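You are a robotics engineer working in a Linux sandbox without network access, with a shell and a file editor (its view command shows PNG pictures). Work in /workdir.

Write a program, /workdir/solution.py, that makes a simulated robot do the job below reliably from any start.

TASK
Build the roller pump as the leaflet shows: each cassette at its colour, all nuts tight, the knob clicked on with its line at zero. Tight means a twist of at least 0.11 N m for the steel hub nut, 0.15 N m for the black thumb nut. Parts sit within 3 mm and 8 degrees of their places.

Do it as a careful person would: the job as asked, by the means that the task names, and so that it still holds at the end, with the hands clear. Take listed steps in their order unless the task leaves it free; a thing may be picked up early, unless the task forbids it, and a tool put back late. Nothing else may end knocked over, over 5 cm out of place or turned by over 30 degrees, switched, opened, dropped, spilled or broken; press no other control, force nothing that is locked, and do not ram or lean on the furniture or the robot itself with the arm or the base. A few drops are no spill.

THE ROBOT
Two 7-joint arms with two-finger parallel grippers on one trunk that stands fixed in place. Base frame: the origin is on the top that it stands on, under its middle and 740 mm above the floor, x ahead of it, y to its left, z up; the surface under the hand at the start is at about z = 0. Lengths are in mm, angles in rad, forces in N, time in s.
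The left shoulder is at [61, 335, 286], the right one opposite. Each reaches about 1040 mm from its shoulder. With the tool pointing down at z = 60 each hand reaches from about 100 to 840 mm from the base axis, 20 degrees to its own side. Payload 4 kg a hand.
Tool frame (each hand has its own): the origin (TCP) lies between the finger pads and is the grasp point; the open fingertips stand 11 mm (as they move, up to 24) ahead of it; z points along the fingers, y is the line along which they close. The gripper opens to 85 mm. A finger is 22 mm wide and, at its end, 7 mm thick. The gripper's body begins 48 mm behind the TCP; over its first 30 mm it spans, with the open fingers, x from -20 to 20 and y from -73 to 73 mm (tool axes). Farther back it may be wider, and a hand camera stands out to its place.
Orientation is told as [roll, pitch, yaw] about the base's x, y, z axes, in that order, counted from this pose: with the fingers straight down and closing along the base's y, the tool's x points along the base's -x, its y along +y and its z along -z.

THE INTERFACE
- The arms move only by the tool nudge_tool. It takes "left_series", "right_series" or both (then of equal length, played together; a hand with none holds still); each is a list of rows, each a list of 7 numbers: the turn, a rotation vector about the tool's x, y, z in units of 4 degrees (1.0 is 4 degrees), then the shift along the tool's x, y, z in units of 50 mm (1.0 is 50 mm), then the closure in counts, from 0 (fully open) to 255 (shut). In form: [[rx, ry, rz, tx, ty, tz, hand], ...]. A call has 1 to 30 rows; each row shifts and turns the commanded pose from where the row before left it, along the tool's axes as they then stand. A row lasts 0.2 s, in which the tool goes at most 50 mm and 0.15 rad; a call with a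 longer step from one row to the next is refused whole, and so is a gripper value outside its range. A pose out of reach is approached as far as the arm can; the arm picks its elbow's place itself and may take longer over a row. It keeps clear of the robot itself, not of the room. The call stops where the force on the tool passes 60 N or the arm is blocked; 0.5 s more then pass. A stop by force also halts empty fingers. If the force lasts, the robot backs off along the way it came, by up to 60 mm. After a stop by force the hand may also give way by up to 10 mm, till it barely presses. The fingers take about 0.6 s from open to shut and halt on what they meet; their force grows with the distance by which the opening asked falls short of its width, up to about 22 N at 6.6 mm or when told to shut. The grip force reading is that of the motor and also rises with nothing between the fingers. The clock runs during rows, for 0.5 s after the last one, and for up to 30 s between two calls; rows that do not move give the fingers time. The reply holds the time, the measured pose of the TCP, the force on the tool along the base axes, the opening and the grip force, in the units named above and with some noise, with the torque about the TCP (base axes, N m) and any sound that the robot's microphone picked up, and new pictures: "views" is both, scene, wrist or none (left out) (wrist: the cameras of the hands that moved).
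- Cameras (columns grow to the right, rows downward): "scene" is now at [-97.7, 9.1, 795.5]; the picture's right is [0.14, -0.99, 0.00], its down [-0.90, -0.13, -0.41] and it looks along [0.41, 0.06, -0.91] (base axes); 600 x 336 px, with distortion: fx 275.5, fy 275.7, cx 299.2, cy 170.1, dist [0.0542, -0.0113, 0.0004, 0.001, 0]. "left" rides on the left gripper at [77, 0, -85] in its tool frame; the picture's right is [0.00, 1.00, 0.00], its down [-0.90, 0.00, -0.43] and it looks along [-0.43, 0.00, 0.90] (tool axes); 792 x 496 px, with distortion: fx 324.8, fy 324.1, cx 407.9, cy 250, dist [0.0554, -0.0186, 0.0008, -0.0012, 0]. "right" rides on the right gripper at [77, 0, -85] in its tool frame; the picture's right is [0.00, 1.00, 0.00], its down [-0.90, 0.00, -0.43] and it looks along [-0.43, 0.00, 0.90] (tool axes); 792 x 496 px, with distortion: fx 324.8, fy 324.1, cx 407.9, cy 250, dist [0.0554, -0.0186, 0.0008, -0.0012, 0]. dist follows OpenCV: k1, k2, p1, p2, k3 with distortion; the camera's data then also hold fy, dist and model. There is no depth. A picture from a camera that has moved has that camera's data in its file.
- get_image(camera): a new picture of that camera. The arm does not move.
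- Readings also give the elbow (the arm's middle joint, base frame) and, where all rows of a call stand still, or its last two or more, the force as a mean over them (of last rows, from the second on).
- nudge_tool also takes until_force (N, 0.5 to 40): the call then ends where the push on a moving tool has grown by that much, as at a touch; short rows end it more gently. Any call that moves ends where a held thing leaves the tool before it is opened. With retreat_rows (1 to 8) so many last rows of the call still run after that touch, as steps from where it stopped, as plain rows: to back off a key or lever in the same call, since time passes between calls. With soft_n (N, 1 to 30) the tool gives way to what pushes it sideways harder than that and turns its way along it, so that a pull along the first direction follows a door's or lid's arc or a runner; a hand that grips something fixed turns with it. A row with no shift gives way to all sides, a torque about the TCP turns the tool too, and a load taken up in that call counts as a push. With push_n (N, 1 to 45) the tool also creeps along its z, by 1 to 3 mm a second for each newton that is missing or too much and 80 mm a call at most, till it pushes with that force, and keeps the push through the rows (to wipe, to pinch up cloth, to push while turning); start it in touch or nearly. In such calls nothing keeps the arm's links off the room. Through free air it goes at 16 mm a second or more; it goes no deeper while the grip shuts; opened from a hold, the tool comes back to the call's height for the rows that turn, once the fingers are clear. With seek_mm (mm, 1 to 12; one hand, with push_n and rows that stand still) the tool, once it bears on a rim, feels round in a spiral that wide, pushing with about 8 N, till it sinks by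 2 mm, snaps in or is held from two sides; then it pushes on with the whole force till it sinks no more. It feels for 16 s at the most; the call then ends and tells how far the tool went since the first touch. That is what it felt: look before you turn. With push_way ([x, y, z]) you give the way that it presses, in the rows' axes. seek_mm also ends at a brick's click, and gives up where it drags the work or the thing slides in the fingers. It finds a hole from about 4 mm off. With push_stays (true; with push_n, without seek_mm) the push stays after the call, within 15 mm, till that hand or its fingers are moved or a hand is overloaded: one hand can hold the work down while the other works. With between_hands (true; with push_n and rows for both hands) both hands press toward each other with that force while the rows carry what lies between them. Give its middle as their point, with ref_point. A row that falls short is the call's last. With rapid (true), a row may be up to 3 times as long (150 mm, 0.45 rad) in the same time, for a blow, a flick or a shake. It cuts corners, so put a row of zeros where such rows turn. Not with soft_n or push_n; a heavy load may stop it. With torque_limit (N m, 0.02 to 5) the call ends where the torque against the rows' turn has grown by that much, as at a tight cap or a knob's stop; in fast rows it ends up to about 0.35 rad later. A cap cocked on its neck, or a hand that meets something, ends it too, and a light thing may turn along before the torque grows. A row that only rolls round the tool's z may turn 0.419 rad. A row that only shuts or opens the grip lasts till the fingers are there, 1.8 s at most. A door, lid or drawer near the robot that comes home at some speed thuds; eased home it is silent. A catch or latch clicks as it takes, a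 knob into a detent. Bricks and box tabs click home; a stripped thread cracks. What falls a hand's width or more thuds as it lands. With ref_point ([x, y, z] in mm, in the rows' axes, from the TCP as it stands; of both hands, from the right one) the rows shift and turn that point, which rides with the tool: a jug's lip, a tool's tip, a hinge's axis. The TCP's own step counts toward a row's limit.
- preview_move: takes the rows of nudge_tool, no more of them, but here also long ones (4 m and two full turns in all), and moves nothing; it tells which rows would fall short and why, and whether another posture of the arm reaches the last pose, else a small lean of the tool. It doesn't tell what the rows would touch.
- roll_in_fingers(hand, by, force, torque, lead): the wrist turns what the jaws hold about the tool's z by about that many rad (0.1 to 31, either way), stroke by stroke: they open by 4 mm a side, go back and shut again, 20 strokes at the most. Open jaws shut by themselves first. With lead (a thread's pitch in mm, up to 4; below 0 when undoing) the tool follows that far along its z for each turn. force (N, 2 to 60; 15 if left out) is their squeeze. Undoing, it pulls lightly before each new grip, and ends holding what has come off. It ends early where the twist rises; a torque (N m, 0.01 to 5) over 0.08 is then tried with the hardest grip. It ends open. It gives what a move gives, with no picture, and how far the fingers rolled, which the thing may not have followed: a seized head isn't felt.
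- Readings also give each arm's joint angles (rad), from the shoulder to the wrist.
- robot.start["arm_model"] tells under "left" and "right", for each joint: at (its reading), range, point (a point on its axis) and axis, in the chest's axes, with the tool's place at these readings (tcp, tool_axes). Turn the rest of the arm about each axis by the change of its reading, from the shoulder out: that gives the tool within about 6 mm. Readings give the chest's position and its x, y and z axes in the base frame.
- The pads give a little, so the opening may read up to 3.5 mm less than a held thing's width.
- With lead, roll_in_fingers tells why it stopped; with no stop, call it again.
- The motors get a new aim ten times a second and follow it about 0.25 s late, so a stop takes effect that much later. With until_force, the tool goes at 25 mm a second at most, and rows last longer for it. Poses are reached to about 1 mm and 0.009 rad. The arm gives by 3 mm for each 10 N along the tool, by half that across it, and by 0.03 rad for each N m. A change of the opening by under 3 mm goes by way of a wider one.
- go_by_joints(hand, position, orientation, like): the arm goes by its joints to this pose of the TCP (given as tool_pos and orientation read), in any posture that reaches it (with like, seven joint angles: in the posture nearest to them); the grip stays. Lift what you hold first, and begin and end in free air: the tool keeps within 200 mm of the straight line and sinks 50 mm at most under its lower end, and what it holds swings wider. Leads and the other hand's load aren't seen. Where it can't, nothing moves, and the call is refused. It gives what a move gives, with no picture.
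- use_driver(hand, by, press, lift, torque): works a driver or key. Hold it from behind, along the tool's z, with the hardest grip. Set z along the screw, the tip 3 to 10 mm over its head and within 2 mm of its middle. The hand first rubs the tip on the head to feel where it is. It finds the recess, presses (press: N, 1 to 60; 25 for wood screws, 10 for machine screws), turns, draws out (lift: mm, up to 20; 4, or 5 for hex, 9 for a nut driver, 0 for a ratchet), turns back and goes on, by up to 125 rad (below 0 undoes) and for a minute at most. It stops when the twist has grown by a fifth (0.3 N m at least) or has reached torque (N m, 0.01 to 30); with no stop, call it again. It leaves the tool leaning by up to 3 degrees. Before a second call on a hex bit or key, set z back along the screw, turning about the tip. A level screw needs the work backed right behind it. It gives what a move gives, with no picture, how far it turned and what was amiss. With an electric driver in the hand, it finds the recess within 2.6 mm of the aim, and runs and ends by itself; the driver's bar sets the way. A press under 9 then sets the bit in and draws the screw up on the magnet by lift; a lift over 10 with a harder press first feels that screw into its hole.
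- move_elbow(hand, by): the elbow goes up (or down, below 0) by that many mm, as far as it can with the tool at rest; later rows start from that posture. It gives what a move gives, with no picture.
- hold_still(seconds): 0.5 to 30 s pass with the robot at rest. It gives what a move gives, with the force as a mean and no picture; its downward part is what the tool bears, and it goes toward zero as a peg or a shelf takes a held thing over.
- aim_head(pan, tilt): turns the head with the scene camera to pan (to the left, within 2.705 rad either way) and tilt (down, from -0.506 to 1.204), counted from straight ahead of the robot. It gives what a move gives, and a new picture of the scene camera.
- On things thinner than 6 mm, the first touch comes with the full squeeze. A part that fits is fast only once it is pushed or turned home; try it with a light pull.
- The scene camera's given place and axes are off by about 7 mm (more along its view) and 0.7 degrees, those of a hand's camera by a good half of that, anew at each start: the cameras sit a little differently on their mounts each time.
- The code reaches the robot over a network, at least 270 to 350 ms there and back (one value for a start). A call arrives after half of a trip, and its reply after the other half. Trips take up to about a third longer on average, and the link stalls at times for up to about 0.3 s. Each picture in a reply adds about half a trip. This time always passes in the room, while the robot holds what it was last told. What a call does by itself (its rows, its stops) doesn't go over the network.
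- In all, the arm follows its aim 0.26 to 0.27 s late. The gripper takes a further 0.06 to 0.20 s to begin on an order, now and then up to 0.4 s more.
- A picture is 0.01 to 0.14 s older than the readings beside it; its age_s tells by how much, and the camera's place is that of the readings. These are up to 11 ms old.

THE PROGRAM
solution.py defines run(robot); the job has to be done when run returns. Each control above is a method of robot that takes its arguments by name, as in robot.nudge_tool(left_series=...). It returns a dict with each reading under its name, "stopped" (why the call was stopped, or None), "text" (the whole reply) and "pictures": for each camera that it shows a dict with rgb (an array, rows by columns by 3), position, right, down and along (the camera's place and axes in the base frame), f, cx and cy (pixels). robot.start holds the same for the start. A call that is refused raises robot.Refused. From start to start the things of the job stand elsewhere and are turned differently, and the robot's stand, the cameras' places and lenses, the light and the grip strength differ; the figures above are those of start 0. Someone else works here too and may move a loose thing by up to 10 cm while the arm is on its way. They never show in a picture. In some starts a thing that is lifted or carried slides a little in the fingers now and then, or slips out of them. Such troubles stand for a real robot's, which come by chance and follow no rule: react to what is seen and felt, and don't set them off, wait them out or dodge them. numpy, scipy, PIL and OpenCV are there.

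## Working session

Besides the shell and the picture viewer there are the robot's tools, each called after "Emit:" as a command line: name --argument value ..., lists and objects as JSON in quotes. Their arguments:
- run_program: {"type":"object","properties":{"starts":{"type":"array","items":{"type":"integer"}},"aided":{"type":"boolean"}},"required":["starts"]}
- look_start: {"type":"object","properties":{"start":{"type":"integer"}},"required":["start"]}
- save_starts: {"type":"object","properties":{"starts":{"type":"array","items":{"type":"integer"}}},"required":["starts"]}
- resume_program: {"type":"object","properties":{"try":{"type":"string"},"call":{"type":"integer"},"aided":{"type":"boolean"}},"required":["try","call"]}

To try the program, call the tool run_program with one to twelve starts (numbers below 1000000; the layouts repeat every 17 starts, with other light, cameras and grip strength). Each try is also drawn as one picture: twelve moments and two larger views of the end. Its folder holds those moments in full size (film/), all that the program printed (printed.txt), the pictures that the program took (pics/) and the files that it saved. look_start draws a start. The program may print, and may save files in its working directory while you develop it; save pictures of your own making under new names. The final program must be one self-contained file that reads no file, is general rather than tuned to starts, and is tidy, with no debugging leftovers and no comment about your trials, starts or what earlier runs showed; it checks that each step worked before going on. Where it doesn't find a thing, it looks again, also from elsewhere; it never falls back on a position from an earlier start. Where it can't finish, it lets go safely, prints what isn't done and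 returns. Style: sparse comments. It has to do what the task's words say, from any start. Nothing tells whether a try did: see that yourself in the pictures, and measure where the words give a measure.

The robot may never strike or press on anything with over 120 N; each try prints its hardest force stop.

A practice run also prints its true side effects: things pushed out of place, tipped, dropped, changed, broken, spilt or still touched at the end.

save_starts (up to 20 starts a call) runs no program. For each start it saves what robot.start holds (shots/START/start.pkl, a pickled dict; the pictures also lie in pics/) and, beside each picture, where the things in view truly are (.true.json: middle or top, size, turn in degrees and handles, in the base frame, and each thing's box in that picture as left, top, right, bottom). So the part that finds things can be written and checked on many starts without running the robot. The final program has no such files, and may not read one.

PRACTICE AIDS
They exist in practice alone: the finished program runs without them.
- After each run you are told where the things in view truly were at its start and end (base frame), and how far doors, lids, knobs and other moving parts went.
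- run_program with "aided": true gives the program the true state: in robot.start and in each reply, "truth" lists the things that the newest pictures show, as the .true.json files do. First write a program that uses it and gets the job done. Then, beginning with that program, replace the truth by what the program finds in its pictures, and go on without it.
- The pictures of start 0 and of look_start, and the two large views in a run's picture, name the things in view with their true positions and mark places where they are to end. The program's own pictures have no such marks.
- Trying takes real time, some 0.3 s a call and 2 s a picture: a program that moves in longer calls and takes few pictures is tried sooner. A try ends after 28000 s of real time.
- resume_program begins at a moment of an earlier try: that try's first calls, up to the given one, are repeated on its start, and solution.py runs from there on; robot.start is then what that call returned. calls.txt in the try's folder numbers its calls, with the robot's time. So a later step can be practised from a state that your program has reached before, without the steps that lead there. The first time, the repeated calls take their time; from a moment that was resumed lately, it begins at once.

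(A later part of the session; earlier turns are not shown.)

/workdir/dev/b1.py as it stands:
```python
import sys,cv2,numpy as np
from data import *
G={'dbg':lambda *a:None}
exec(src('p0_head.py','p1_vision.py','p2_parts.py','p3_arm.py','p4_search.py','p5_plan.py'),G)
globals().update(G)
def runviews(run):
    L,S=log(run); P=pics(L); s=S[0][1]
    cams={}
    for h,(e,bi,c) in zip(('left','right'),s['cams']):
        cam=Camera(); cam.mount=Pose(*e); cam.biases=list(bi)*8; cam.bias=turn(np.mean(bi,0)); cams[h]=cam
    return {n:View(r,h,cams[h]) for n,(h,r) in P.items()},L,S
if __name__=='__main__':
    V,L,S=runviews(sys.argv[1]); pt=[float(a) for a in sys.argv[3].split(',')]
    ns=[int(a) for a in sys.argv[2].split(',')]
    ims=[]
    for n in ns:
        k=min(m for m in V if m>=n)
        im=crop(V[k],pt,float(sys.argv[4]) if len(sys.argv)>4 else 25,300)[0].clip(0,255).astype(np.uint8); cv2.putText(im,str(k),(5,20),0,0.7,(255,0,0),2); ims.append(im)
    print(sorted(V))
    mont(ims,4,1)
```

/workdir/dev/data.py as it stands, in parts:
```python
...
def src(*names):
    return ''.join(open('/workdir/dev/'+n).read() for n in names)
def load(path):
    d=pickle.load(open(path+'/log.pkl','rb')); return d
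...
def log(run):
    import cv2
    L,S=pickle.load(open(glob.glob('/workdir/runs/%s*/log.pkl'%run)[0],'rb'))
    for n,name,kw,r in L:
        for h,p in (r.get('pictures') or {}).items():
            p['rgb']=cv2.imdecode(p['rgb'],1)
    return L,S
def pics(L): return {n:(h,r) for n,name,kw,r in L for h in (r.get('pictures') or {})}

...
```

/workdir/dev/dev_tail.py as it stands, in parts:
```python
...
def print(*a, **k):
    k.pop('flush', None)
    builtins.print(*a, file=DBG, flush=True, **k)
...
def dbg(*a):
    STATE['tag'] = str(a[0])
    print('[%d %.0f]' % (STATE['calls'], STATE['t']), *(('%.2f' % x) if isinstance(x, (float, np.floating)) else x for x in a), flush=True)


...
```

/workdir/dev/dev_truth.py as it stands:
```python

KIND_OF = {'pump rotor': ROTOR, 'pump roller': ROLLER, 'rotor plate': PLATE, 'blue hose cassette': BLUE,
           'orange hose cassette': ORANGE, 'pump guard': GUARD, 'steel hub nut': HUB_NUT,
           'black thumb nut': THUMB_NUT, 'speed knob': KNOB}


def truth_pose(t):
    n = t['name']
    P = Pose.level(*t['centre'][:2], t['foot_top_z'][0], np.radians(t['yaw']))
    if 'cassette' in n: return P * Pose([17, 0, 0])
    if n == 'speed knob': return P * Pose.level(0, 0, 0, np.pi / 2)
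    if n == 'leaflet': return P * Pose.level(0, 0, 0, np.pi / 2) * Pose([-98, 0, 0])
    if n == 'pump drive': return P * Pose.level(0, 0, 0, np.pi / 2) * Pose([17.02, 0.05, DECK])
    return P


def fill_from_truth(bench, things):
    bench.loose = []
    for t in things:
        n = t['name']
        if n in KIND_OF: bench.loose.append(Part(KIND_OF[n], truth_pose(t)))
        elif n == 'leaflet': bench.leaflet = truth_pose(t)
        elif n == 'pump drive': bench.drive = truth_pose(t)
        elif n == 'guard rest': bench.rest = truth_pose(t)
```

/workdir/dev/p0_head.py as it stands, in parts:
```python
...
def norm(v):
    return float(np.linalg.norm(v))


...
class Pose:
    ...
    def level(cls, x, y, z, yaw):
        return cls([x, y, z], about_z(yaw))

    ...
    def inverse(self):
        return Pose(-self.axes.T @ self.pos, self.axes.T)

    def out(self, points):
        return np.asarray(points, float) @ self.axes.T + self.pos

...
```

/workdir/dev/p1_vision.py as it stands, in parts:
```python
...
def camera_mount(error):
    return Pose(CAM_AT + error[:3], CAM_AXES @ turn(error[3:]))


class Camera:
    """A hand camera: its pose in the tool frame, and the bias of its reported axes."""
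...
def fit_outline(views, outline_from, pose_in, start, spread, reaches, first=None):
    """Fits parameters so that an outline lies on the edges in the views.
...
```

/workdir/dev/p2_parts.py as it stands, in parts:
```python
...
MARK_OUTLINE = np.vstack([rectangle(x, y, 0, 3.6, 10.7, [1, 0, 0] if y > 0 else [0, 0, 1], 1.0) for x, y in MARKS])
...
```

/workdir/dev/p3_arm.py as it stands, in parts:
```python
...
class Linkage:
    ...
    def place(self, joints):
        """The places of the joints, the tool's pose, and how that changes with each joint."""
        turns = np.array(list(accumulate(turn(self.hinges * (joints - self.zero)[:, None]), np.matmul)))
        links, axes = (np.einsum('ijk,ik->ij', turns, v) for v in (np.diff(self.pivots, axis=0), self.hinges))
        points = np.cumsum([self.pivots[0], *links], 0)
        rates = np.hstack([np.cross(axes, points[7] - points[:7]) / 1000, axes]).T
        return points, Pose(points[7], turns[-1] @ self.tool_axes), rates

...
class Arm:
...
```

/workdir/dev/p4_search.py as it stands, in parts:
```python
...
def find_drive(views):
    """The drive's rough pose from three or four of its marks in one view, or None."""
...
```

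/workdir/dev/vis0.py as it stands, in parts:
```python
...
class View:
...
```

```bash
cd /workdir/dev; export OMP_NUM_THREADS=1 OPENBLAS_NUM_THREADS=1; cat > b5.py <<'E'
from b1 import *
np.set_printoptions(precision=2,suppress=True,linewidth=200)
class R: start=pickle.load(open('/workdir/shots/0/start.pkl','rb'))
A={h:Arm(R,h) for h in ('left','right')}
def chainpts(h,j):
    p,tool,_=A[h].linkage.place(np.array(j)); return [p[1],p[3],p[5],p[6],p[7]]
def segd(a,b,c,d):
    P=np.linspace(a,b,40);Q=np.linspace(c,d,40); return np.linalg.norm(P[:,None]-Q[None],axis=2).min()
def table(r):
    l,rr=chainpts('left',r['left_joint angles']),chainpts('right',r['right_joint angles'])
    return np.array([[segd(l[i],l[i+1],rr[k],rr[k+1]) for k in range(4)] for i in range(4)])
if __name__=='__main__':
  for run,ns in (('018_start137',[332,335,336]),('018_start132',[312,318,319,320,322])):
    L,S=pickle.load(open('/workdir/runs/%s/log.pkl'%run,'rb'))
    for n,name,kw,r in L:
        if n in ns: print(run,n,r['left_tool_pos'],r['left_elbow'],r['right_elbow'],r['right_joint angles']); print(table(r).round().astype(int).tolist())
  L,S=pickle.load(open('/workdir/runs/018_start131/log.pkl','rb'))
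  for n,name,kw,r in L[:12]: print(n,name,len(kw.get('left_series',[])),r['left_tool_pos'],r['left_orientation'],r['left_joint angles'])
E
python b5.py; python - <<'E'
import pickle
for i in range(17):
    s=pickle.load(open(f'/workdir/shots/{i}/start.pkl','rb')); print(i,s['left_tool_pos'],s['left_joint angles'],s['right_tool_pos'],s['right_joint angles'])
E
```

```text
018_start137 332 [240.6, -298.3, 144.7] [203.5, 12.9, 515.2] [219.2, -298.1, 673.8] [0.232, 0.386, 0.396, 1.096, -0.147, 1.682, 0.651]
[[323, 346, 469, 468], [105, 217, 303, 290], [105, 221, 303, 290], [169, 388, 386, 312]]
018_start137 335 [240.2, -298.5, 145.8] [209.3, 9.9, 516.4] [219.2, -298.1, 673.8] [0.232, 0.387, 0.396, 1.096, -0.147, 1.682, 0.651]
[[322, 346, 470, 469], [104, 215, 303, 291], [104, 220, 303, 291], [167, 387, 386, 312]]
018_start137 336 [240.2, -298.5, 145.8] [209.3, 9.9, 516.4] [219.2, -298.1, 673.8] [0.232, 0.387, 0.396, 1.096, -0.147, 1.682, 0.651]
[[322, 346, 470, 469], [104, 215, 303, 291], [104, 220, 303, 291], [167, 387, 386, 312]]
018_start132 312 [235.6, -317.9, 130.8] [159.8, -20.9, 497.3] [213.8, -333.6, 678.8] [0.005, 0.375, 0.014, 1.087, -0.005, 1.674, 0.534]
[[315, 367, 484, 482], [107, 236, 310, 293], [108, 239, 310, 293], [169, 405, 399, 320]]
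018_start132 318 [235.3, -319.2, 27.7] [161.5, -39.7, 460.9] [217.1, -333.9, 677.7] [0.005, 0.375, 0.014, 1.087, -0.005, 1.674, 0.534]
[[298, 371, 473, 466], [140, 318, 359, 301], [145, 342, 359, 301], [211, 509, 475, 374]]
018_start132 319 [235.0, -319.8, 133.2] [161.3, -19.3, 497.8] [217.1, -333.9, 677.7] [0.005, 0.375, 0.014, 1.087, -0.005, 1.674, 0.534]
[[315, 367, 483, 481], [105, 234, 310, 293], [106, 236, 310, 293], [167, 403, 398, 320]]
018_start132 320 [235.1, -319.9, 134.7] [161.3, -19.3, 497.8] [217.1, -333.9, 677.7] [0.005, 0.375, 0.014, 1.087, -0.005, 1.674, 0.534]
[[316, 367, 483, 481], [104, 232, 309, 293], [106, 234, 309, 293], [167, 401, 396, 319]]
018_start132 322 [235.1, -319.9, 134.7] [161.3, -19.3, 497.8] [217.1, -333.9, 677.7] [0.005, 0.375, 0.014, 1.087, -0.005, 1.674, 0.534]
[[316, 367, 483, 481], [104, 232, 309, 293], [106, 234, 309, 293], [167, 401, 396, 319]]
1 nudge_tool 0 [381.6, 256.5, 327.1] [0.0, 0.0, 0.0] [2.18, -0.592, 1.306, 1.765, 0.569, 1.555, 2.206]
2 nudge_tool 0 [381.6, 256.5, 327.1] [0.0, 0.0, 0.0] [2.18, -0.592, 1.306, 1.765, 0.569, 1.555, 2.206]
3 move_elbow 0 [381.7, 256.5, 327.2] [0.0, 0.0, 0.0] [2.086, -0.12, 1.78, 1.766, 0.122, 1.351, 2.81]
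4 nudge_tool 30 [450.6, 256.7, 318.3] [0.002, -0.001, -2.089] [2.656, -0.269, 2.342, 1.599, 0.194, 1.356, -1.389]
5 nudge_tool 9 [471.5, 256.8, 315.0] [0.0, 0.002, -0.839] [2.724, -0.321, 2.398, 1.539, 0.22, 1.368, -2.648]
6 nudge_tool 1 [473.3, 257.3, 314.9] [0.0, 0.002, -0.698] [2.74, -0.321, 2.421, 1.534, 0.215, 1.37, -2.78]
7 nudge_tool 1 [473.4, 257.5, 315.2] [0.0, 0.002, -0.7] [2.738, -0.321, 2.419, 1.532, 0.215, 1.37, -2.779]
8 nudge_tool 25 [253.4, 74.6, 314.6] [0.002, 0.002, 2.322] [2.67, -0.244, 1.525, 1.824, 0.25, 1.335, -0.386]
9 nudge_tool 1 [243.9, 68.2, 314.8] [-0.007, -0.003, 2.178] [2.73, -0.265, 1.518, 1.82, 0.278, 1.349, -0.314]
10 nudge_tool 1 [243.9, 68.2, 314.8] [-0.005, -0.004, 2.18] [2.728, -0.265, 1.517, 1.82, 0.278, 1.349, -0.316]
11 nudge_tool 1 [260.6, 100.6, 314.3] [0.002, 0.005, 2.285] [2.503, -0.309, 1.349, 1.866, 0.309, 1.353, -0.375]
12 move_elbow 0 [261.2, 100.9, 314.4] [-0.003, 0.0, 2.288] [2.283, -0.115, 1.34, 1.861, 0.12, 1.309, -0.122]
0 [431.3, 455.1, 359.2] [0.279, 0.216, 0.778, 1.499, -0.152, 1.489, -2.642] [374.9, 30.8, 368.7] [0.894, 0.4, 0.073, 1.154, -0.028, 1.588, 2.314]
1 [455.0, 431.4, 327.6] [0.635, 0.447, 1.353, 1.548, -0.436, 1.497, -2.412] [452.7, -80.6, 360.0] [0.368, 0.387, -0.312, 1.225, 0.115, 1.546, 2.482]
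2 [437.5, 141.0, 273.6] [0.054, 0.36, -0.569, 1.59, 0.201, 1.25, 2.484] [495.6, -223.5, 306.3] [-0.412, 0.555, -1.103, 1.419, 0.494, 1.463, 2.463]
3 [431.8, 616.3, 293.7] [-0.557, 0.396, 0.155, 1.405, -0.061, 1.346, -2.428] [376.2, 3.6, 314.1] [0.819, 0.365, 0.014, 1.382, -0.005, 1.395, 2.337]
4 [427.4, 169.2, 341.2] [-0.012, 0.262, -0.56, 1.487, 0.14, 1.433, 2.59] [431.7, -158.6, 268.7] [-0.117, 0.372, -0.759, 1.639, 0.269, 1.237, 2.447]
5 [403.3, 490.0, 323.5] [0.29, 0.215, 0.909, 1.639, -0.173, 1.372, -2.499] [375.6, 20.3, 351.0] [0.85, 0.384, 0.023, 1.236, -0.009, 1.522, 2.314]
6 [459.5, 290.2, 272.3] [-0.668, 0.48, -1.138, 1.649, 0.45, 1.304, 2.592] [423.5, -178.7, 285.0] [-0.213, 0.33, -0.812, 1.648, 0.248, 1.272, 2.496]
7 [422.8, 482.9, 343.0] [0.007, 0.204, 0.517, 1.532, -0.101, 1.431, -2.627] [376.4, 11.3, 340.5] [0.831, 0.368, 0.019, 1.293, -0.007, 1.478, 2.327]
8 [457.2, 293.6, 353.2] [-0.578, 0.328, -0.935, 1.452, 0.264, 1.492, 2.789] [447.1, -107.4, 298.5] [0.138, 0.4, -0.569, 1.452, 0.216, 1.353, 2.424]
9 [437.0, 143.4, 345.8] [0.152, 0.291, -0.422, 1.417, 0.119, 1.459, 2.569] [398.1, -230.1, 367.9] [-0.717, 0.314, -1.342, 1.538, 0.305, 1.531, 2.517]
10 [423.7, 179.0, 355.0] [-0.002, 0.23, -0.508, 1.471, 0.112, 1.468, 2.635] [497.7, -218.1, 297.2] [-0.389, 0.565, -1.082, 1.429, 0.497, 1.44, 2.452]
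11 [442.5, 444.5, 294.1] [0.449, 0.321, 1.002, 1.655, -0.278, 1.318, -2.541] [374.4, 37.2, 264.8] [0.855, 0.449, -0.007, 1.415, 0.003, 1.278, 2.279]
12 [519.0, 272.6, 278.0] [-0.44, 0.553, -0.937, 1.438, 0.447, 1.374, 2.628] [444.0, -120.0, 297.4] [0.08, 0.387, -0.613, 1.484, 0.225, 1.342, 2.433]
13 [431.9, 454.6, 338.4] [0.168, 0.209, 0.625, 1.553, -0.124, 1.417, -2.676] [376.3, 0.5, 298.2] [0.813, 0.367, 0.012, 1.431, -0.005, 1.344, 2.34]
14 [513.3, 415.6, 302.4] [0.382, 0.463, 0.904, 1.429, -0.363, 1.422, -2.618] [452.5, -81.3, 295.1] [0.269, 0.426, -0.452, 1.4, 0.185, 1.358, 2.417]
15 [370.3, 505.9, 331.1] [0.012, 0.119, 0.607, 1.674, -0.068, 1.372, -2.536] [373.5, 45.6, 316.6] [0.918, 0.435, 0.075, 1.269, -0.031, 1.44, 2.295]
16 [537.1, 82.5, 308.4] [0.248, 0.606, -0.463, 1.073, 0.257, 1.517, 2.491] [459.3, -290.9, 301.5] [-0.759, 0.649, -1.491, 1.58, 0.649, 1.515, 2.388]
```

Emit:
save_starts --starts '[500,501,502,503,504,505,506,507,508,509,510,511,512,513,514,515,516,517,518,519]'

```text
shots/500: start.pkl, pics/000_scene.true.json, pics/000_right.true.json, pics/000_left.true.json
shots/501: start.pkl, pics/000_scene.true.json, pics/000_right.true.json, pics/000_left.true.json
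shots/502: start.pkl, pics/000_scene.true.json, pics/000_right.true.json, pics/000_left.true.json
shots/503: start.pkl, pics/000_scene.true.json, pics/000_right.true.json, pics/000_left.true.json
shots/504: start.pkl, pics/000_scene.true.json, pics/000_right.true.json, pics/000_left.true.json
shots/505: start.pkl, pics/000_scene.true.json, pics/000_right.true.json, pics/000_left.true.json
shots/506: start.pkl, pics/000_scene.true.json, pics/000_right.true.json, pics/000_left.true.json
shots/507: start.pkl, pics/000_scene.true.json, pics/000_right.true.json, pics/000_left.true.json
shots/508: start.pkl, pics/000_scene.true.json, pics/000_right.true.json, pics/000_left.true.json
shots/509: start.pkl, pics/000_scene.true.json, pics/000_right.true.json, pics/000_left.true.json
shots/510: start.pkl, pics/000_scene.true.json, pics/000_right.true.json, pics/000_left.true.json
shots/511: start.pkl, pics/000_scene.true.json, pics/000_right.true.json, pics/000_left.true.json
shots/512: start.pkl, pics/000_scene.true.json, pics/000_right.true.json, pics/000_left.true.json
shots/513: start.pkl, pics/000_scene.true.json, pics/000_right.true.json, pics/000_left.true.json
shots/514: start.pkl, pics/000_scene.true.json, pics/000_right.true.json, pics/000_left.true.json
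shots/515: start.pkl, pics/000_scene.true.json, pics/000_right.true.json, pics/000_left.true.json
shots/516: start.pkl, pics/000_scene.true.json, pics/000_right.true.json, pics/000_left.true.json
shots/517: start.pkl, pics/000_scene.true.json, pics/000_right.true.json, pics/000_left.true.json
shots/518: start.pkl, pics/000_scene.true.json, pics/000_right.true.json, pics/000_left.true.json
shots/519: start.pkl, pics/000_scene.true.json, pics/000_right.true.json, pics/000_left.true.json
```

```bash
cd /workdir; python - <<'E'
import pickle,glob,numpy as np
for i in range(500,520):
    s=pickle.load(open(f'/workdir/shots/{i}/start.pkl','rb')); print(i,np.round(s['left_tool_pos']),np.round(s['left_joint angles'],1),np.round(s['right_tool_pos']),np.round(s['right_joint angles'],1))
print(s['arm_model']['left']['range'])
E
for d in runs/014_* runs/018_* runs/015_*; do echo -n "$d "; grep calibrated $d/dbg.txt | tail -4 | awk 'NR==2||NR==4||NR==3' | sed -e 's/.*calibrated //' | tr -s ' ' | tr '\n' ' '; echo; done | cut -c1-260
```

```text
500 [418. 426. 301.] [ 0.2  0.2  0.5  1.7 -0.1  1.3 -2.8] [376.  23. 327.] [ 0.9  0.4  0.1  1.3 -0.   1.4  2.3]
501 [465. 281. 342.] [-0.6  0.4 -1.2  1.5  0.4  1.5  2.6] [ 431. -161.  365.] [-0.1  0.3 -0.7  1.4  0.2  1.5  2.5]
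502 [442. 127. 331.] [ 0.   0.4 -0.7  1.4  0.2  1.4  2.4] [ 454. -299.  305.] [-0.8  0.6 -1.4  1.6  0.6  1.5  2.5]
503 [357. 117. 358.] [ 0.3  0.1 -0.4  1.5  0.1  1.5  2.5] [ 400. -227.  358.] [-0.7  0.3 -1.3  1.6  0.3  1.5  2.5]
504 [501. 521. 317.] [ 0.   0.5  0.7  1.3 -0.3  1.5 -2.5] [376.  17. 297.] [ 0.8  0.4 -0.   1.4  0.   1.4  2.3]
505 [436. 324. 312.] [-0.9  0.7 -1.6  1.6  0.7  1.6  2.4] [ 435. -150.  332.] [-0.1  0.3 -0.7  1.5  0.2  1.4  2.5]
506 [473. 477. 340.] [ 0.3  0.4  1.1  1.4 -0.4  1.5 -2.4] [371.  59. 298.] [ 0.9  0.5  0.1  1.3 -0.   1.4  2.3]
507 [394. 237. 309.] [-0.8  0.5 -1.6  1.7  0.5  1.4  2.3] [ 447. -107.  292.] [ 0.1  0.4 -0.6  1.5  0.2  1.3  2.4]
508 [416. 469. 317.] [ 0.4  0.2  1.   1.6 -0.2  1.4 -2.5] [372.  52. 243.] [ 0.9  0.5 -0.   1.4  0.   1.2  2.2]
509 [455.  67. 370.] [ 0.4  0.4 -0.4  1.2  0.1  1.6  2.4] [ 345. -304.  350.] [ 1.9 -0.6  1.1  1.8  0.5  1.6  2.3]
510 [417. 626. 291.] [-0.5  0.4  0.3  1.4 -0.1  1.3 -2.4] [375.  25. 282.] [ 0.8  0.4 -0.   1.4  0.   1.3  2.3]
511 [492. 346. 289.] [ 0.4  0.3  0.6  1.6 -0.2  1.3 -2.9] [376. -13. 307.] [ 0.7  0.3 -0.1  1.4  0.   1.4  2.3]
512 [432. 156. 322.] [-0.3  0.4 -1.1  1.5  0.4  1.4  2.3] [ 471. -271.  284.] [-0.6  0.6 -1.3  1.6  0.6  1.4  2.5]
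513 [393. 530. 368.] [-0.2  0.2  0.5  1.5 -0.1  1.5 -2.5] [371.  62. 292.] [ 0.9  0.5  0.   1.3 -0.   1.4  2.3]
514 [420. 187. 331.] [-0.2  0.3 -0.7  1.6  0.2  1.4  2.6] [ 361. -105.  359.] [ 0.3  0.2 -0.4  1.5  0.1  1.5  2.4]
515 [437. 450. 370.] [ 0.5  0.3  1.1  1.5 -0.3  1.6 -2.5] [375.  30. 267.] [ 0.8  0.4 -0.   1.4  0.   1.3  2.3]
516 [424. 178. 315.] [-0.1  0.3 -0.7  1.6  0.2  1.4  2.6] [367. -83. 325.] [ 0.4  0.2 -0.3  1.6  0.1  1.4  2.4]
517 [468. 574. 293.] [-0.2  0.4  0.6  1.4 -0.2  1.4 -2.4] [375.  30. 332.] [ 0.9  0.4  0.1  1.3 -0.   1.5  2.3]
518 [416. 196. 369.] [-0.5  0.3 -1.2  1.5  0.3  1.5  2.5] [ 427. -170.  276.] [-0.2  0.3 -0.8  1.6  0.3  1.2  2.5]
519 [434. 152. 294.] [-0.   0.3 -0.6  1.6  0.2  1.3  2.5] [ 464. -282.  338.] [-0.7  0.6 -1.4  1.5  0.5  1.6  2.5]
[[-3.05433, 3.05433], [-2.19911, 2.19911], [-3.05433, 3.05433], [0.03491, 2.53073], [-3.05433, 3.05433], [-2.04204, 2.04204], [-3.05433, 3.05433]]
runs/014_start117 right [ 0.54 0.61 -2.62 -0. 0. 0. -1.25 -0.99 -0. ] 0.97 left [-7.6 -1.28 9.93 -0.01 -0. 0. 0.02 0. 0. ] 0.99 left [-7.62 -1.22 9.89 -0.01 -0. 0. 0.03 0.03 0. ] 1.00 
runs/014_start118 right [-2.6 -3.49 2.92 0. 0. 0.01 -3.55 0.12 -0.01] 0.99 left [-0.17 0.67 1.04 -0. -0. 0. 0.09 0.07 0.01] 1.00 left [-0.18 1.62 1.02 -0. -0.01 0.01 0.09 0.05 -0. ] 1.00 
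runs/014_start119 right [-2.28 0.25 2.22 0.01 -0. 0. -2.33 -1.23 -0.01] 0.98 left [ 1.02 -0.93 -1.59 -0. 0. 0. -0.15 0.18 0.01] 0.98 left [ 1.08 -0.2 -1.84 -0. -0. 0.01 -0.15 0.2 0. ] 0.99 
runs/014_start120 right [ 0.64 4.68 0.19 -0. 0. 0.01 4.67 -4.48 -0. ] 0.98 left [ 0.5 0.42 -3.67 0.01 0.01 0. -0.11 0.12 -0. ] 1.00 left [ 0.58 -0.09 -3.78 0.01 0.01 -0. -0.11 0.08 0. ] 1.00 
runs/014_start121 right [ 2.54 -6.22 -2.09 0. -0. -0.01 -2.39 7.12 0.01] 0.97 left [-0.37 -2.64 3.14 -0. 0. -0.01 -0.39 0. -0. ] 1.00 left [-0.34 -2.9 3.2 -0.01 0. -0.01 -0.38 -0. -0. ] 1.00 
runs/014_start122 right [-1.75 3.99 -1.5 -0. -0. 0. -0.83 -3.53 -0. ] 0.96 left [ 1.98 1.53 7.15 -0. -0. -0. -0.02 -0.02 0. ] 0.98 left [ 2.39 1.64 7.68 -0.01 -0. -0. -0. -0.03 0. ] 0.99 
runs/014_start123 right [-0.55 3.41 1.12 -0.01 -0. -0. 0.25 -3.75 0. ] 0.99 left [-2.91 1.17 2.02 0. -0.01 0.01 0. 0.06 0. ] 1.00 left [-2.65 1.5 2.2 -0. -0.01 0.01 0. 0.08 -0. ] 1.00 
runs/014_start124 right [-2.29 5.91 8.46 -0.01 -0. 0. 1.36 5.06 -0. ] 0.97 left [ 2.37 2.24 2.43 -0. 0. -0. -0.11 -0.11 0. ] 0.96 left [ 2.74 2.63 3.01 -0. -0. 0. -0.09 -0.13 -0. ] 0.96 
runs/014_start125 right [ 3.42 -0.34 -8.92 -0. -0.01 -0. -1.6 -0.63 -0. ] 0.97 left [ 3.08 -1.13 -8.79 -0. 0.01 0. 0.18 0.12 0. ] 0.97 left [ 3.02 -0.83 -9. -0. 0.01 0. 0.17 0.11 0. ] 0.98 
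runs/014_start126 right [ -1.82 0.43 8.32 0. 0. -0. -1.36 -10.34 0. ] 0.99 left [-4.06 -5.31 -2.56 0. -0. 0. -0.06 0.25 -0.01] 0.98 left [-4.08 -6.05 -2.73 0. -0. -0. -0.07 0.31 0. ] 0.99 
runs/014_start127 right [ 0.59 -0.1 -2.21 0. -0. -0. -0.28 1.91 -0. ] 0.98 left [-0.92 1.07 2.8 0. -0. -0. -0.1 0.01 -0. ] 1.00 left [-0.85 1.37 2.89 -0. -0.01 -0. -0.1 0. -0. ] 1.00 
runs/014_start128 right [ 0.05 -5.59 1.74 -0. 0.01 0. -1.76 0.88 0. ] 0.99 left [-0.96 1.37 2.05 0. 0. 0. 0.13 -0.07 -0. ] 1.00 left [-0.95 1.03 2.06 0. 0. -0. 0.14 -0.06 -0. ] 1.00 
runs/018_start129 right [ 0.08 -1.53 -3.81 0. 0. -0. -0.56 -0.46 0. ] 0.99 left [-5.25 -2.43 5.15 0. -0. -0. -0.05 0.08 0. ] 1.00 left [-5.14 -2.28 5.32 0. -0. 0. -0.05 0.08 0. ] 1.00 
runs/018_start130 right [-4.26 2.03 13.31 -0. -0. 0. -0.9 -6.12 -0.01] 0.98 left [ 1.03 1. -5.73 -0. 0. -0. 0.04 0.28 0. ] 0.99 left [ 1.35 1.61 -5.36 -0.01 -0. 0. 0.05 0.27 0. ] 0.99 
runs/018_start131 right [ 2.04 -0.44 0.26 -0.01 0.01 -0. 0.23 0.15 -0. ] 0.98 left [ 4.36 0.54 -0.16 -0. -0.01 -0. 0.04 0. -0. ] 1.00 left [ 4.27 0.3 -0.33 0. -0. -0. 0.03 0.01 0. ] 1.00 
runs/018_start132 right [ 6.53 0.09 -4.46 -0.01 0. -0. -2.5 -4.65 0. ] 0.95 left [ 2.77 3.88 -1.02 -0. 0. -0. -0.08 0.09 -0. ] 0.99 left [ 2.98 3.99 -1.1 -0. 0. -0. -0.1 0.11 0. ] 0.99 
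runs/018_start133 right [-3.92 -2.69 -2.93 -0. -0.01 -0. -7.36 -1.88 -0. ] 0.98 left [ 1.16 -0.92 1.8 -0. 0.01 0. 0.03 -0.1 -0.01] 1.00 left [ 1.64 -1.56 2.25 -0. 0.01 -0.01 0.01 -0.05 -0. ] 1.00 
runs/018_start134 right [-2.33 -2.09 0.69 -0.01 0. 0. -4.88 0.27 -0. ] 0.97 left [ 1.4 -3.27 3.69 -0.01 -0. 0.01 0.04 -0.33 0. ] 0.98 left [ 1.44 -3.35 3.83 -0.01 -0. 0. 0.05 -0.33 0. ] 0.99 
runs/018_start135 right [-0.1 -2.49 -1.23 -0. -0.01 -0. -4.85 1.62 -0. ] 0.99 left [-0.99 2.9 5.12 0. 0.01 -0.01 -0.03 -0.01 0. ] 1.00 left [-0.92 3.08 5.19 0. 0. -0.01 -0.03 -0.01 0. ] 1.00 
runs/018_start136 right [ 0.23 2.97 -3.35 -0.01 -0.01 -0.01 7.26 6.11 0. ] 0.98 left [-2.68 2.1 7.56 -0. 0. -0. -0.06 0.03 0. ] 0.98 left [-2.74 2.75 7.43 -0. -0. -0. -0.05 0.04 -0. ] 0.99 
runs/018_start137 right [ 4.63 -1.6 -2.46 -0. -0. -0. 0.54 1.75 -0. ] 0.98 left [ 1.39 2.05 -0.82 -0. 0. -0. 0.1 0.08 0. ] 1.00 left [ 1.24 2.6 -0.93 -0. 0. 0. 0.1 0.09 -0. ] 0.99 
runs/018_start138 right [-0.91 1.53 -0.18 -0. 0. 0. -1.57 -2.85 -0. ] 1.00 left [-4.16 -2.49 4.32 0. 0.01 -0.02 0. 0.02 0.02] 1.00 left [-4.04 -4.62 4.52 0. 0.02 -0.04 0.01 0.05 0.04] 0.82 
runs/018_start139 right [ 1.78 1.49 -2.28 0. 0.01 -0. 0.28 -4.14 0.01] 0.98 left [-1.46 -0.22 -2.6 0.01 -0. 0. -0.01 -0.04 -0. ] 0.99 left [-1.18 -0.42 -2.41 0.01 -0. 0. -0.05 0.05 0. ] 0.99 
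runs/018_start140 right [ 0.69 3.59 1.38 -0. -0.01 0. 1.6 -1.65 -0. ] 0.99 left [-1.6 0.79 2.84 0. 0. 0. -0.01 0.19 0.01] 1.00 left [-1.49 1.71 2.99 -0. 0. 0.01 -0.01 0.16 -0. ] 1.00 
runs/015_start1 right [ 1.25 -1.35 -9.8 0. 0.01 0. -5.4 -7.3 -0. ] 0.98 left [ 1.88 -3.75 -3.91 -0. -0. 0. -0.04 -0.02 -0. ] 0.98 left [ 1.74 -4.14 -3.85 -0. -0. -0. -0.05 0. 0. ] 0.99 
runs/015_start12 right [ 1.13 1.97 2.67 -0.01 0.01 0. 2.59 -3.56 0. ] 0.98 left [-0.21 -4.24 6.74 -0. -0.01 -0. -0.04 -0.16 0. ] 0.98 left [ 0.22 -3.97 7.23 -0. -0.01 -0. -0.07 -0.07 0. ] 0.99 
runs/015_start13 right [ 0.96 0.4 1.52 0. -0. -0. 0.85 1.88 0. ] 0.96 left [-3.12 -2.21 -3.63 -0. 0. 0. -0.13 0.09 -0.01] 0.98 left [-3.43 -2.93 -3.85 0. 0. -0.01 -0.13 0.06 -0. ] 0.98 
runs/015_start16 right [ 3.73 -5.38 -8.08 -0. 0. -0.01 -1.92 -10.32 0. ] 0.97 left [ 2.43 -0.83 -6.85 -0. 0. 0. 0.13 0.06 -0. ] 0.99 left [ 2.39 -1.56 -6.89 -0. 0. -0. 0.13 0.06 0. ] 0.99 
runs/015_start2 right [ 0.19 -0.48 -6.23 0. 0. -0. 3.57 -1.94 0. ] 0.98 left [-2.85 -0.28 3.14 0. 0.01 -0. 0.18 -0.01 -0. ] 1.00 left [-2.76 -0.29 3.21 0. 0. -0. 0.18 -0.01 0. ] 1.00 
runs/015_start4 right [ 3.69 2.53 -7.12 -0.01 0. 0. -2.37 -1.09 -0. ] 0.99 left [-2.13 2.72 6.81 0. 0. 0. -0.27 -0.01 -0.01] 1.00 left [-2.12 2.41 6.87 0. 0. -0. -0.27 -0. -0. ] 1.00 
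runs/015_start6 right [-5.84 -1.44 5.48 0. 0.01 -0. -1.49 -2.28 0.01] 0.98 left [ 1.53 -1.24 4.25 -0. 0. -0.01 0.08 -0.01 0. ] 1.00 left [ 1.39 -0.81 4.03 -0. 0. -0. 0.09 0.01 0. ] 1.00 
runs/015_start7 right [-0.55 -0.84 1.98 0. 0. 0. 0.7 -3.3 -0. ] 0.98 left [-3.02 0.24 -5.21 -0. -0.01 -0. -0.13 -0.17 -0. ] 0.98 left [-2.89 0.18 -5.12 -0.01 -0.01 -0. -0.14 -0.1 0. ] 0.99 
runs/015_start8 right [ 0.51 -4.21 -3. 0. -0. -0. -3.27 4.47 0. ] 0.98 left [-0.55 1.81 4.78 -0.01 0. -0. -0.13 -0.04 0. ] 0.99 left [-0.11 1.7 5.42 -0.01 0. -0. -0.1 -0.05 0. ] 0.98 
runs/015_start9 right [-0.12 -0.99 -0.34 -0. 0.01 0.01 0.04 -2.78 -0. ] 0.99 left [-1.39 2. 3.47 -0. 0.01 -0. 0.09 -0.17 -0. ] 1.00 left [-1.31 2.01 3.53 -0. 0.01 -0. 0.09 -0.16 0. ] 1.00 
```

```bash
cd /workdir/dev; export OMP_NUM_THREADS=1 OPENBLAS_NUM_THREADS=1; ls -la ../runs/01[458]*/log.pkl | awk '{print $5,$9}' | head -40 | tr '\n' ' '; cat a9.py; cat > b6.py <<'E'
from b1 import *
import re,multiprocessing as mp
np.set_printoptions(precision=3,suppress=True,linewidth=200)
cv2.setNumThreads(1)
exec(src('dev_truth.py'))
def survey(run):
    L,S=log(run); end=[int(m) for m in re.findall(r'\[(\d+) \d+\] calibrated left',open(glob.glob('/workdir/runs/%s/dbg.txt'%run)[0]).read())][-1]
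    cams={h:Camera() for h in ('left','right')}
    vs=[(h,View(r,h,cams[h]),r) for n,(h,r) in pics(L).items() if n<=end]
    vs=vs[-13:]
    return cams,[v for h,v,r in vs[:-6]],[v for h,v,r in vs[-6:]],{t['name']:t for h,v,r in vs for t in r.get('truth',[])}
def one(run):
    cams,far,near,T=survey(run); drive=find_drive(far); true=truth_pose(T['pump drive'])
    def pose_in(x,view):
        e=x[3:9] if view.camera is cams['left'] else x[9:]
        return (view.tool*camera_mount(e)).inverse()*drive*Pose.level(x[0],x[1],0,x[2])
    x=np.zeros(15); out=[]
    for some,twist,reaches in ((near,0.002,[24,16,14,8,4,2,2]),(near+far,0.01,[9,6,4,3,2,2])):
        x,share=fit_outline(some,lambda eye:MARK_OUTLINE,pose_in,np.zeros(15),[5,5,0.03,*[6,6,6,0.01,0.01,twist]*2],reaches,x)
        p=true.inverse()*drive*Pose.level(x[0],x[1],0,x[2]); out.append('%s yaw %.2f sh %.2f'%(p.pos[:2].round(1),np.degrees(p.yaw),share))
    shares=[fit_outline([v],lambda eye:MARK_OUTLINE,pose_in,x,[1e-4]*15,[2])[1] for v in near+far]
    return run,'rough %.2f'%np.degrees(drive.yaw),out,np.round(shares,1).tolist(),np.degrees(x[[6,7,8,12,13,14]]).round(1).tolist()
if __name__=='__main__':
    runs=sorted(p.split('/')[-2] for p in glob.glob('/workdir/runs/01[48]*/log.pkl'))
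    with mp.Pool(2) as P:
        for r in P.imap(one,runs): print(*r,flush=True)
E
time python b6.py
```

```text
14985343 ../runs/014_start117/log.pkl 13389222 ../runs/014_start118/log.pkl 12449156 ../runs/014_start119/log.pkl 13542700 ../runs/014_start120/log.pkl 6350725 ../runs/014_start121/log.pkl 9483357 ../runs/014_start122/log.pkl 11234819 ../runs/014_start123/log.pkl 14641814 ../runs/014_start124/log.pkl 11272739 ../runs/014_start125/log.pkl 9699391 ../runs/014_start126/log.pkl 9522027 ../runs/014_start127/log.pkl 11165813 ../runs/014_start128/log.pkl 9296392 ../runs/015_start1/log.pkl 10047551 ../runs/015_start12/log.pkl 8199674 ../runs/015_start13/log.pkl 3692849 ../runs/015_start16/log.pkl 7155394 ../runs/015_start2/log.pkl 9089499 ../runs/015_start4/log.pkl 8522496 ../runs/015_start6/log.pkl 6899692 ../runs/015_start7/log.pkl 7131539 ../runs/015_start8/log.pkl 10782538 ../runs/015_start9/log.pkl 13462207 ../runs/018_start129/log.pkl 13725255 ../runs/018_start130/log.pkl 19605214 ../runs/018_start131/log.pkl 14635765 ../runs/018_start132/log.pkl 13453154 ../runs/018_start133/log.pkl 15423686 ../runs/018_start134/log.pkl 13586282 ../runs/018_start135/log.pkl 12802223 ../runs/018_start136/log.pkl 12730899 ../runs/018_start137/log.pkl 19348071 ../runs/018_start138/log.pkl 13014485 ../runs/018_start139/log.pkl 13343308 ../runs/018_start140/log.pkl import sys,glob,numpy as np,pickle,cv2
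from data import *
np.set_printoptions(precision=1,suppress=True,linewidth=220)
G={'dbg':lambda *a:None}; exec(src('p0_head.py','p1_vision.py','p2_parts.py','p3_arm.py','p4_search.py','p5_plan.py'),G)
def survey_views(run,count=7):
    L,S=log(run); cams={h:G['Camera']() for h in('left','right')}
    V=[G['View'](r,h,cams[h]) for n,(h,r) in pics(L).items()][:count]
    return V,S[0][1]
if __name__=='__main__':
  ims=[]
  for s in (1,2,7,8,13,16):
    V,snap=survey_views('013_start%d/..//013_start%d'%(s,s))
    d=snap['drive'][0]
    grid=G['level_grid']((400,d[1]),(500,900),5.0)
    free=np.zeros(grid.shape[:2]); seen=free.copy()
    for v in V:
        sh=v.shows(grid,[])&(np.linalg.norm(grid-v.eye.pos,axis=-1)<900)
        t=G['likeness'](v.sample(v.project(grid),v.tint),0,[0.5,0.04,0.04])
        free=np.maximum(free,cv2.blur(t,(3,3))*sh); seen=np.maximum(seen,sh)
    im=np.dstack([free*255,free*255,np.maximum(free,0.4*seen)*255])
    i=int((d[0]+440+100)/5); im[i]=(255,0,0); im[:,int((900+780)/5)]=(255,0,0); im[:,int((900+700)/5)]=(0,255,0);im[:,int((900-700)/5)]=(0,255,0)
    ims.append(im[::-1,::-1])
  mont(ims,2,1.7)
014_start117 rough -0.04 ['[-0.  -0.2] yaw -0.01 sh 0.97', '[ 0.  -0.1] yaw -0.03 sh 0.98'] [0.9, 1.0, 0.9, 1.0, 1.0, 1.0, 1.0, 1.0, 1.0, 0.0, 0.0, 1.0, 1.0] [-0.3, -0.1, 0.0, -0.1, 0.3, -0.0]
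014_start118 rough 0.41 ['[-0.1  0.1] yaw 0.59 sh 0.99', '[-0.1  0. ] yaw 0.03 sh 1.00'] [1.0, 1.0, 1.0, 1.0, 1.0, 1.0, 1.0, 0.0, 0.0, 1.0, 1.0, 1.0, 1.0] [-0.0, -0.3, 0.4, 0.1, 0.1, 0.7]
014_start119 rough 0.49 ['[-0. -0.] yaw 0.39 sh 0.97', '[-0.1  0. ] yaw -0.01 sh 0.98'] [1.0, 1.0, 0.9, 1.0, 0.9, 1.0, 1.0, 1.0, 1.0, 0.0, 0.0, 1.0, 1.0] [-0.2, -0.1, 0.5, 0.4, -0.1, 0.2]
014_start120 rough 0.22 ['[-0.1  0.1] yaw 0.05 sh 0.98', '[-0.1  0.1] yaw -0.01 sh 0.99'] [1.0, 1.0, 0.9, 1.0, 1.0, 1.0, 1.0, 1.0, 1.0, 0.0, 0.0, 1.0, 1.0] [0.5, 0.5, -0.2, -0.2, 0.2, 0.3]
014_start121 rough -0.27 ['[0.  0.1] yaw -0.38 sh 0.97', '[0.  0.1] yaw 0.04 sh 0.98'] [0.9, 1.0, 1.0, 1.0, 1.0, 1.0, 1.0, 0.0, 0.0, 1.0, 1.0, 1.0, 1.0] [-0.2, 0.2, -0.4, 0.2, -0.0, -0.4]
014_start122 rough 0.19 ['[ 0.1 -0. ] yaw 0.10 sh 0.96', '[ 0. -0.] yaw -0.07 sh 0.97'] [0.9, 1.0, 0.9, 1.0, 0.9, 1.0, 1.0, 1.0, 1.0, 0.0, 0.0, 1.0, 1.0] [-0.4, -0.1, -0.0, -0.1, -0.0, 0.3]
014_start123 rough -0.05 ['[-0.1 -0.1] yaw 0.30 sh 0.99', '[-0.1 -0. ] yaw -0.00 sh 0.99'] [1.0, 1.0, 1.0, 1.0, 1.0, 1.0, 1.0, 1.0, 1.0, 0.0, 1.0, 1.0, 1.0] [-0.0, -0.5, 0.6, -0.4, -0.1, -0.1]
014_start124 rough 0.02 ['[-0.1  0. ] yaw 0.07 sh 0.96', '[-0.1  0. ] yaw 0.03 sh 0.97'] [0.9, 1.0, 0.9, 1.0, 0.9, 1.0, 1.0, 1.0, 1.0, 0.0, 0.0, 1.0, 1.0] [-0.3, -0.0, 0.0, -0.5, -0.1, 0.1]
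014_start125 rough 0.12 ['[-0.1  0. ] yaw 0.09 sh 0.96', '[-0.1  0. ] yaw -0.01 sh 0.97'] [1.0, 1.0, 0.9, 1.0, 0.9, 1.0, 1.0, 1.0, 1.0, 0.0, 1.0, 1.0, 1.0] [-0.2, 0.4, 0.3, -0.1, -0.4, -0.1]
014_start126 rough -0.17 ['[-0.  0.] yaw -0.22 sh 0.98', '[-0.   0.1] yaw 0.02 sh 0.99'] [1.0, 1.0, 0.9, 1.0, 0.9, 1.0, 1.0, 1.0, 1.0, 0.0, 0.0, 1.0, 1.0] [0.1, -0.0, -0.1, 0.3, 0.0, -0.3]
014_start127 rough 0.30 ['[-0.  0.] yaw -0.14 sh 0.98', '[-0.  0.] yaw -0.00 sh 0.99'] [1.0, 1.0, 0.9, 1.0, 1.0, 1.0, 1.0, 1.0, 1.0, 0.0, 0.0, 1.0, 1.0] [-0.0, -0.3, -0.2, 0.2, -0.2, -0.1]
014_start128 rough -0.22 ['[-0. -0.] yaw -0.04 sh 0.98', '[-0.1  0. ] yaw 0.01 sh 0.99'] [1.0, 1.0, 0.9, 1.0, 1.0, 1.0, 1.0, 0.0, 0.0, 1.0, 1.0, 1.0, 1.0] [0.0, 0.3, -0.1, -0.1, 0.6, 0.0]
018_start129 rough -0.13 ['[0.  0.2] yaw -0.03 sh 0.99', '[0.  0.2] yaw 0.03 sh 1.00'] [1.0, 1.0, 1.0, 1.0, 1.0, 1.0, 1.0, 0.0, 0.0, 1.0, 1.0, 1.0, 1.0] [0.1, -0.1, 0.0, 0.1, 0.0, -0.2]
018_start130 rough 0.24 ['[-0.  -0.1] yaw 0.03 sh 0.97', '[-0.  -0.1] yaw -0.02 sh 0.98'] [1.0, 1.0, 0.9, 1.0, 1.0, 1.0, 1.0, 1.0, 1.0, 0.0, 0.0, 1.0, 1.0] [-0.4, -0.0, 0.1, -0.2, -0.0, 0.0]
018_start131 rough -0.13 ['[0. 0.] yaw -0.21 sh 0.99', '[0. 0.] yaw 0.01 sh 0.99'] [1.0, 1.0, 0.9, 1.0, 1.0, 1.0, 1.0, 1.0, 1.0, 0.0, 1.0, 1.0, 1.0] [0.0, -0.3, -0.3, -0.4, 0.4, -0.2]
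018_start132 rough -0.28 ['[-0.1  0.1] yaw -0.14 sh 0.95', '[-0.1  0.1] yaw -0.02 sh 0.95'] [0.8, 1.0, 0.9, 1.0, 1.0, 1.0, 1.0, 1.0, 0.9, 0.0, 0.0, 0.9, 0.9] [-0.1, 0.2, -0.2, -0.4, 0.2, -0.1]
018_start133 rough 0.22 ['[0.  0.1] yaw -0.16 sh 0.98', '[0.  0.1] yaw 0.03 sh 0.99'] [1.0, 1.0, 0.9, 1.0, 1.0, 1.0, 1.0, 1.0, 1.0, 0.0, 1.0, 1.0, 1.0] [-0.2, 0.5, -0.3, -0.2, -0.5, -0.1]
018_start134 rough 0.24 ['[0.1 0.1] yaw 0.24 sh 0.97', '[0.1 0.1] yaw 0.01 sh 0.98'] [0.9, 1.0, 0.9, 1.0, 1.0, 1.0, 1.0, 1.0, 1.0, 0.0, 0.0, 1.0, 1.0] [-0.5, -0.1, 0.3, -0.5, 0.1, 0.1]
018_start135 rough 0.10 ['[0. 0.] yaw -0.25 sh 0.99', '[0. 0.] yaw 0.04 sh 0.99'] [1.0, 1.0, 0.9, 1.0, 1.0, 1.0, 1.0, 0.0, 0.0, 0.0, 1.0, 1.0, 1.0] [0.2, 0.3, -0.4, -0.2, -0.4, -0.2]
018_start136 rough 0.00 ['[-0.1  0. ] yaw -0.24 sh 0.97', '[-0.1  0.1] yaw 0.02 sh 0.98'] [1.0, 1.0, 0.9, 1.0, 0.9, 1.0, 1.0, 1.0, 1.0, 0.0, 0.0, 1.0, 1.0] [-0.1, 0.0, -0.1, -0.6, -0.4, -0.5]
018_start137 rough 0.13 ['[0. 0.] yaw 0.06 sh 0.98', '[0. 0.] yaw 0.01 sh 0.99'] [1.0, 1.0, 0.9, 1.0, 1.0, 1.0, 1.0, 1.0, 1.0, 0.0, 0.0, 1.0, 1.0] [-0.1, -0.0, 0.1, -0.1, -0.1, -0.0]
018_start138 rough 0.14 ['[-0.  0.] yaw -0.11 sh 1.00', '[-0.  0.] yaw 0.01 sh 1.00'] [1.0, 1.0, 1.0, 1.0, 1.0, 1.0, 1.0, 0.0, 0.0, 0.0, 1.0, 1.0, 1.0] [0.0, 0.1, -0.3, -0.2, 0.2, 0.1]
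018_start139 rough -0.28 ['[0. 0.] yaw -0.10 sh 0.98', '[-0.   0.1] yaw 0.03 sh 0.99'] [1.0, 1.0, 1.0, 1.0, 1.0, 1.0, 1.0, 1.0, 1.0, 0.0, 0.0, 1.0, 1.0] [0.3, -0.2, 0.0, 0.0, 0.6, -0.2]
018_start140 rough 0.23 ['[0.  0.1] yaw 0.43 sh 0.99', '[0.  0.1] yaw 0.00 sh 1.00'] [1.0, 1.0, 1.0, 1.0, 1.0, 1.0, 1.0, 1.0, 1.0, 0.0, 1.0, 1.0, 1.0] [-0.0, 0.0, 0.6, -0.1, -0.3, 0.2]
real	0m11.321s
user	0m19.132s
sys	0m2.161s
```

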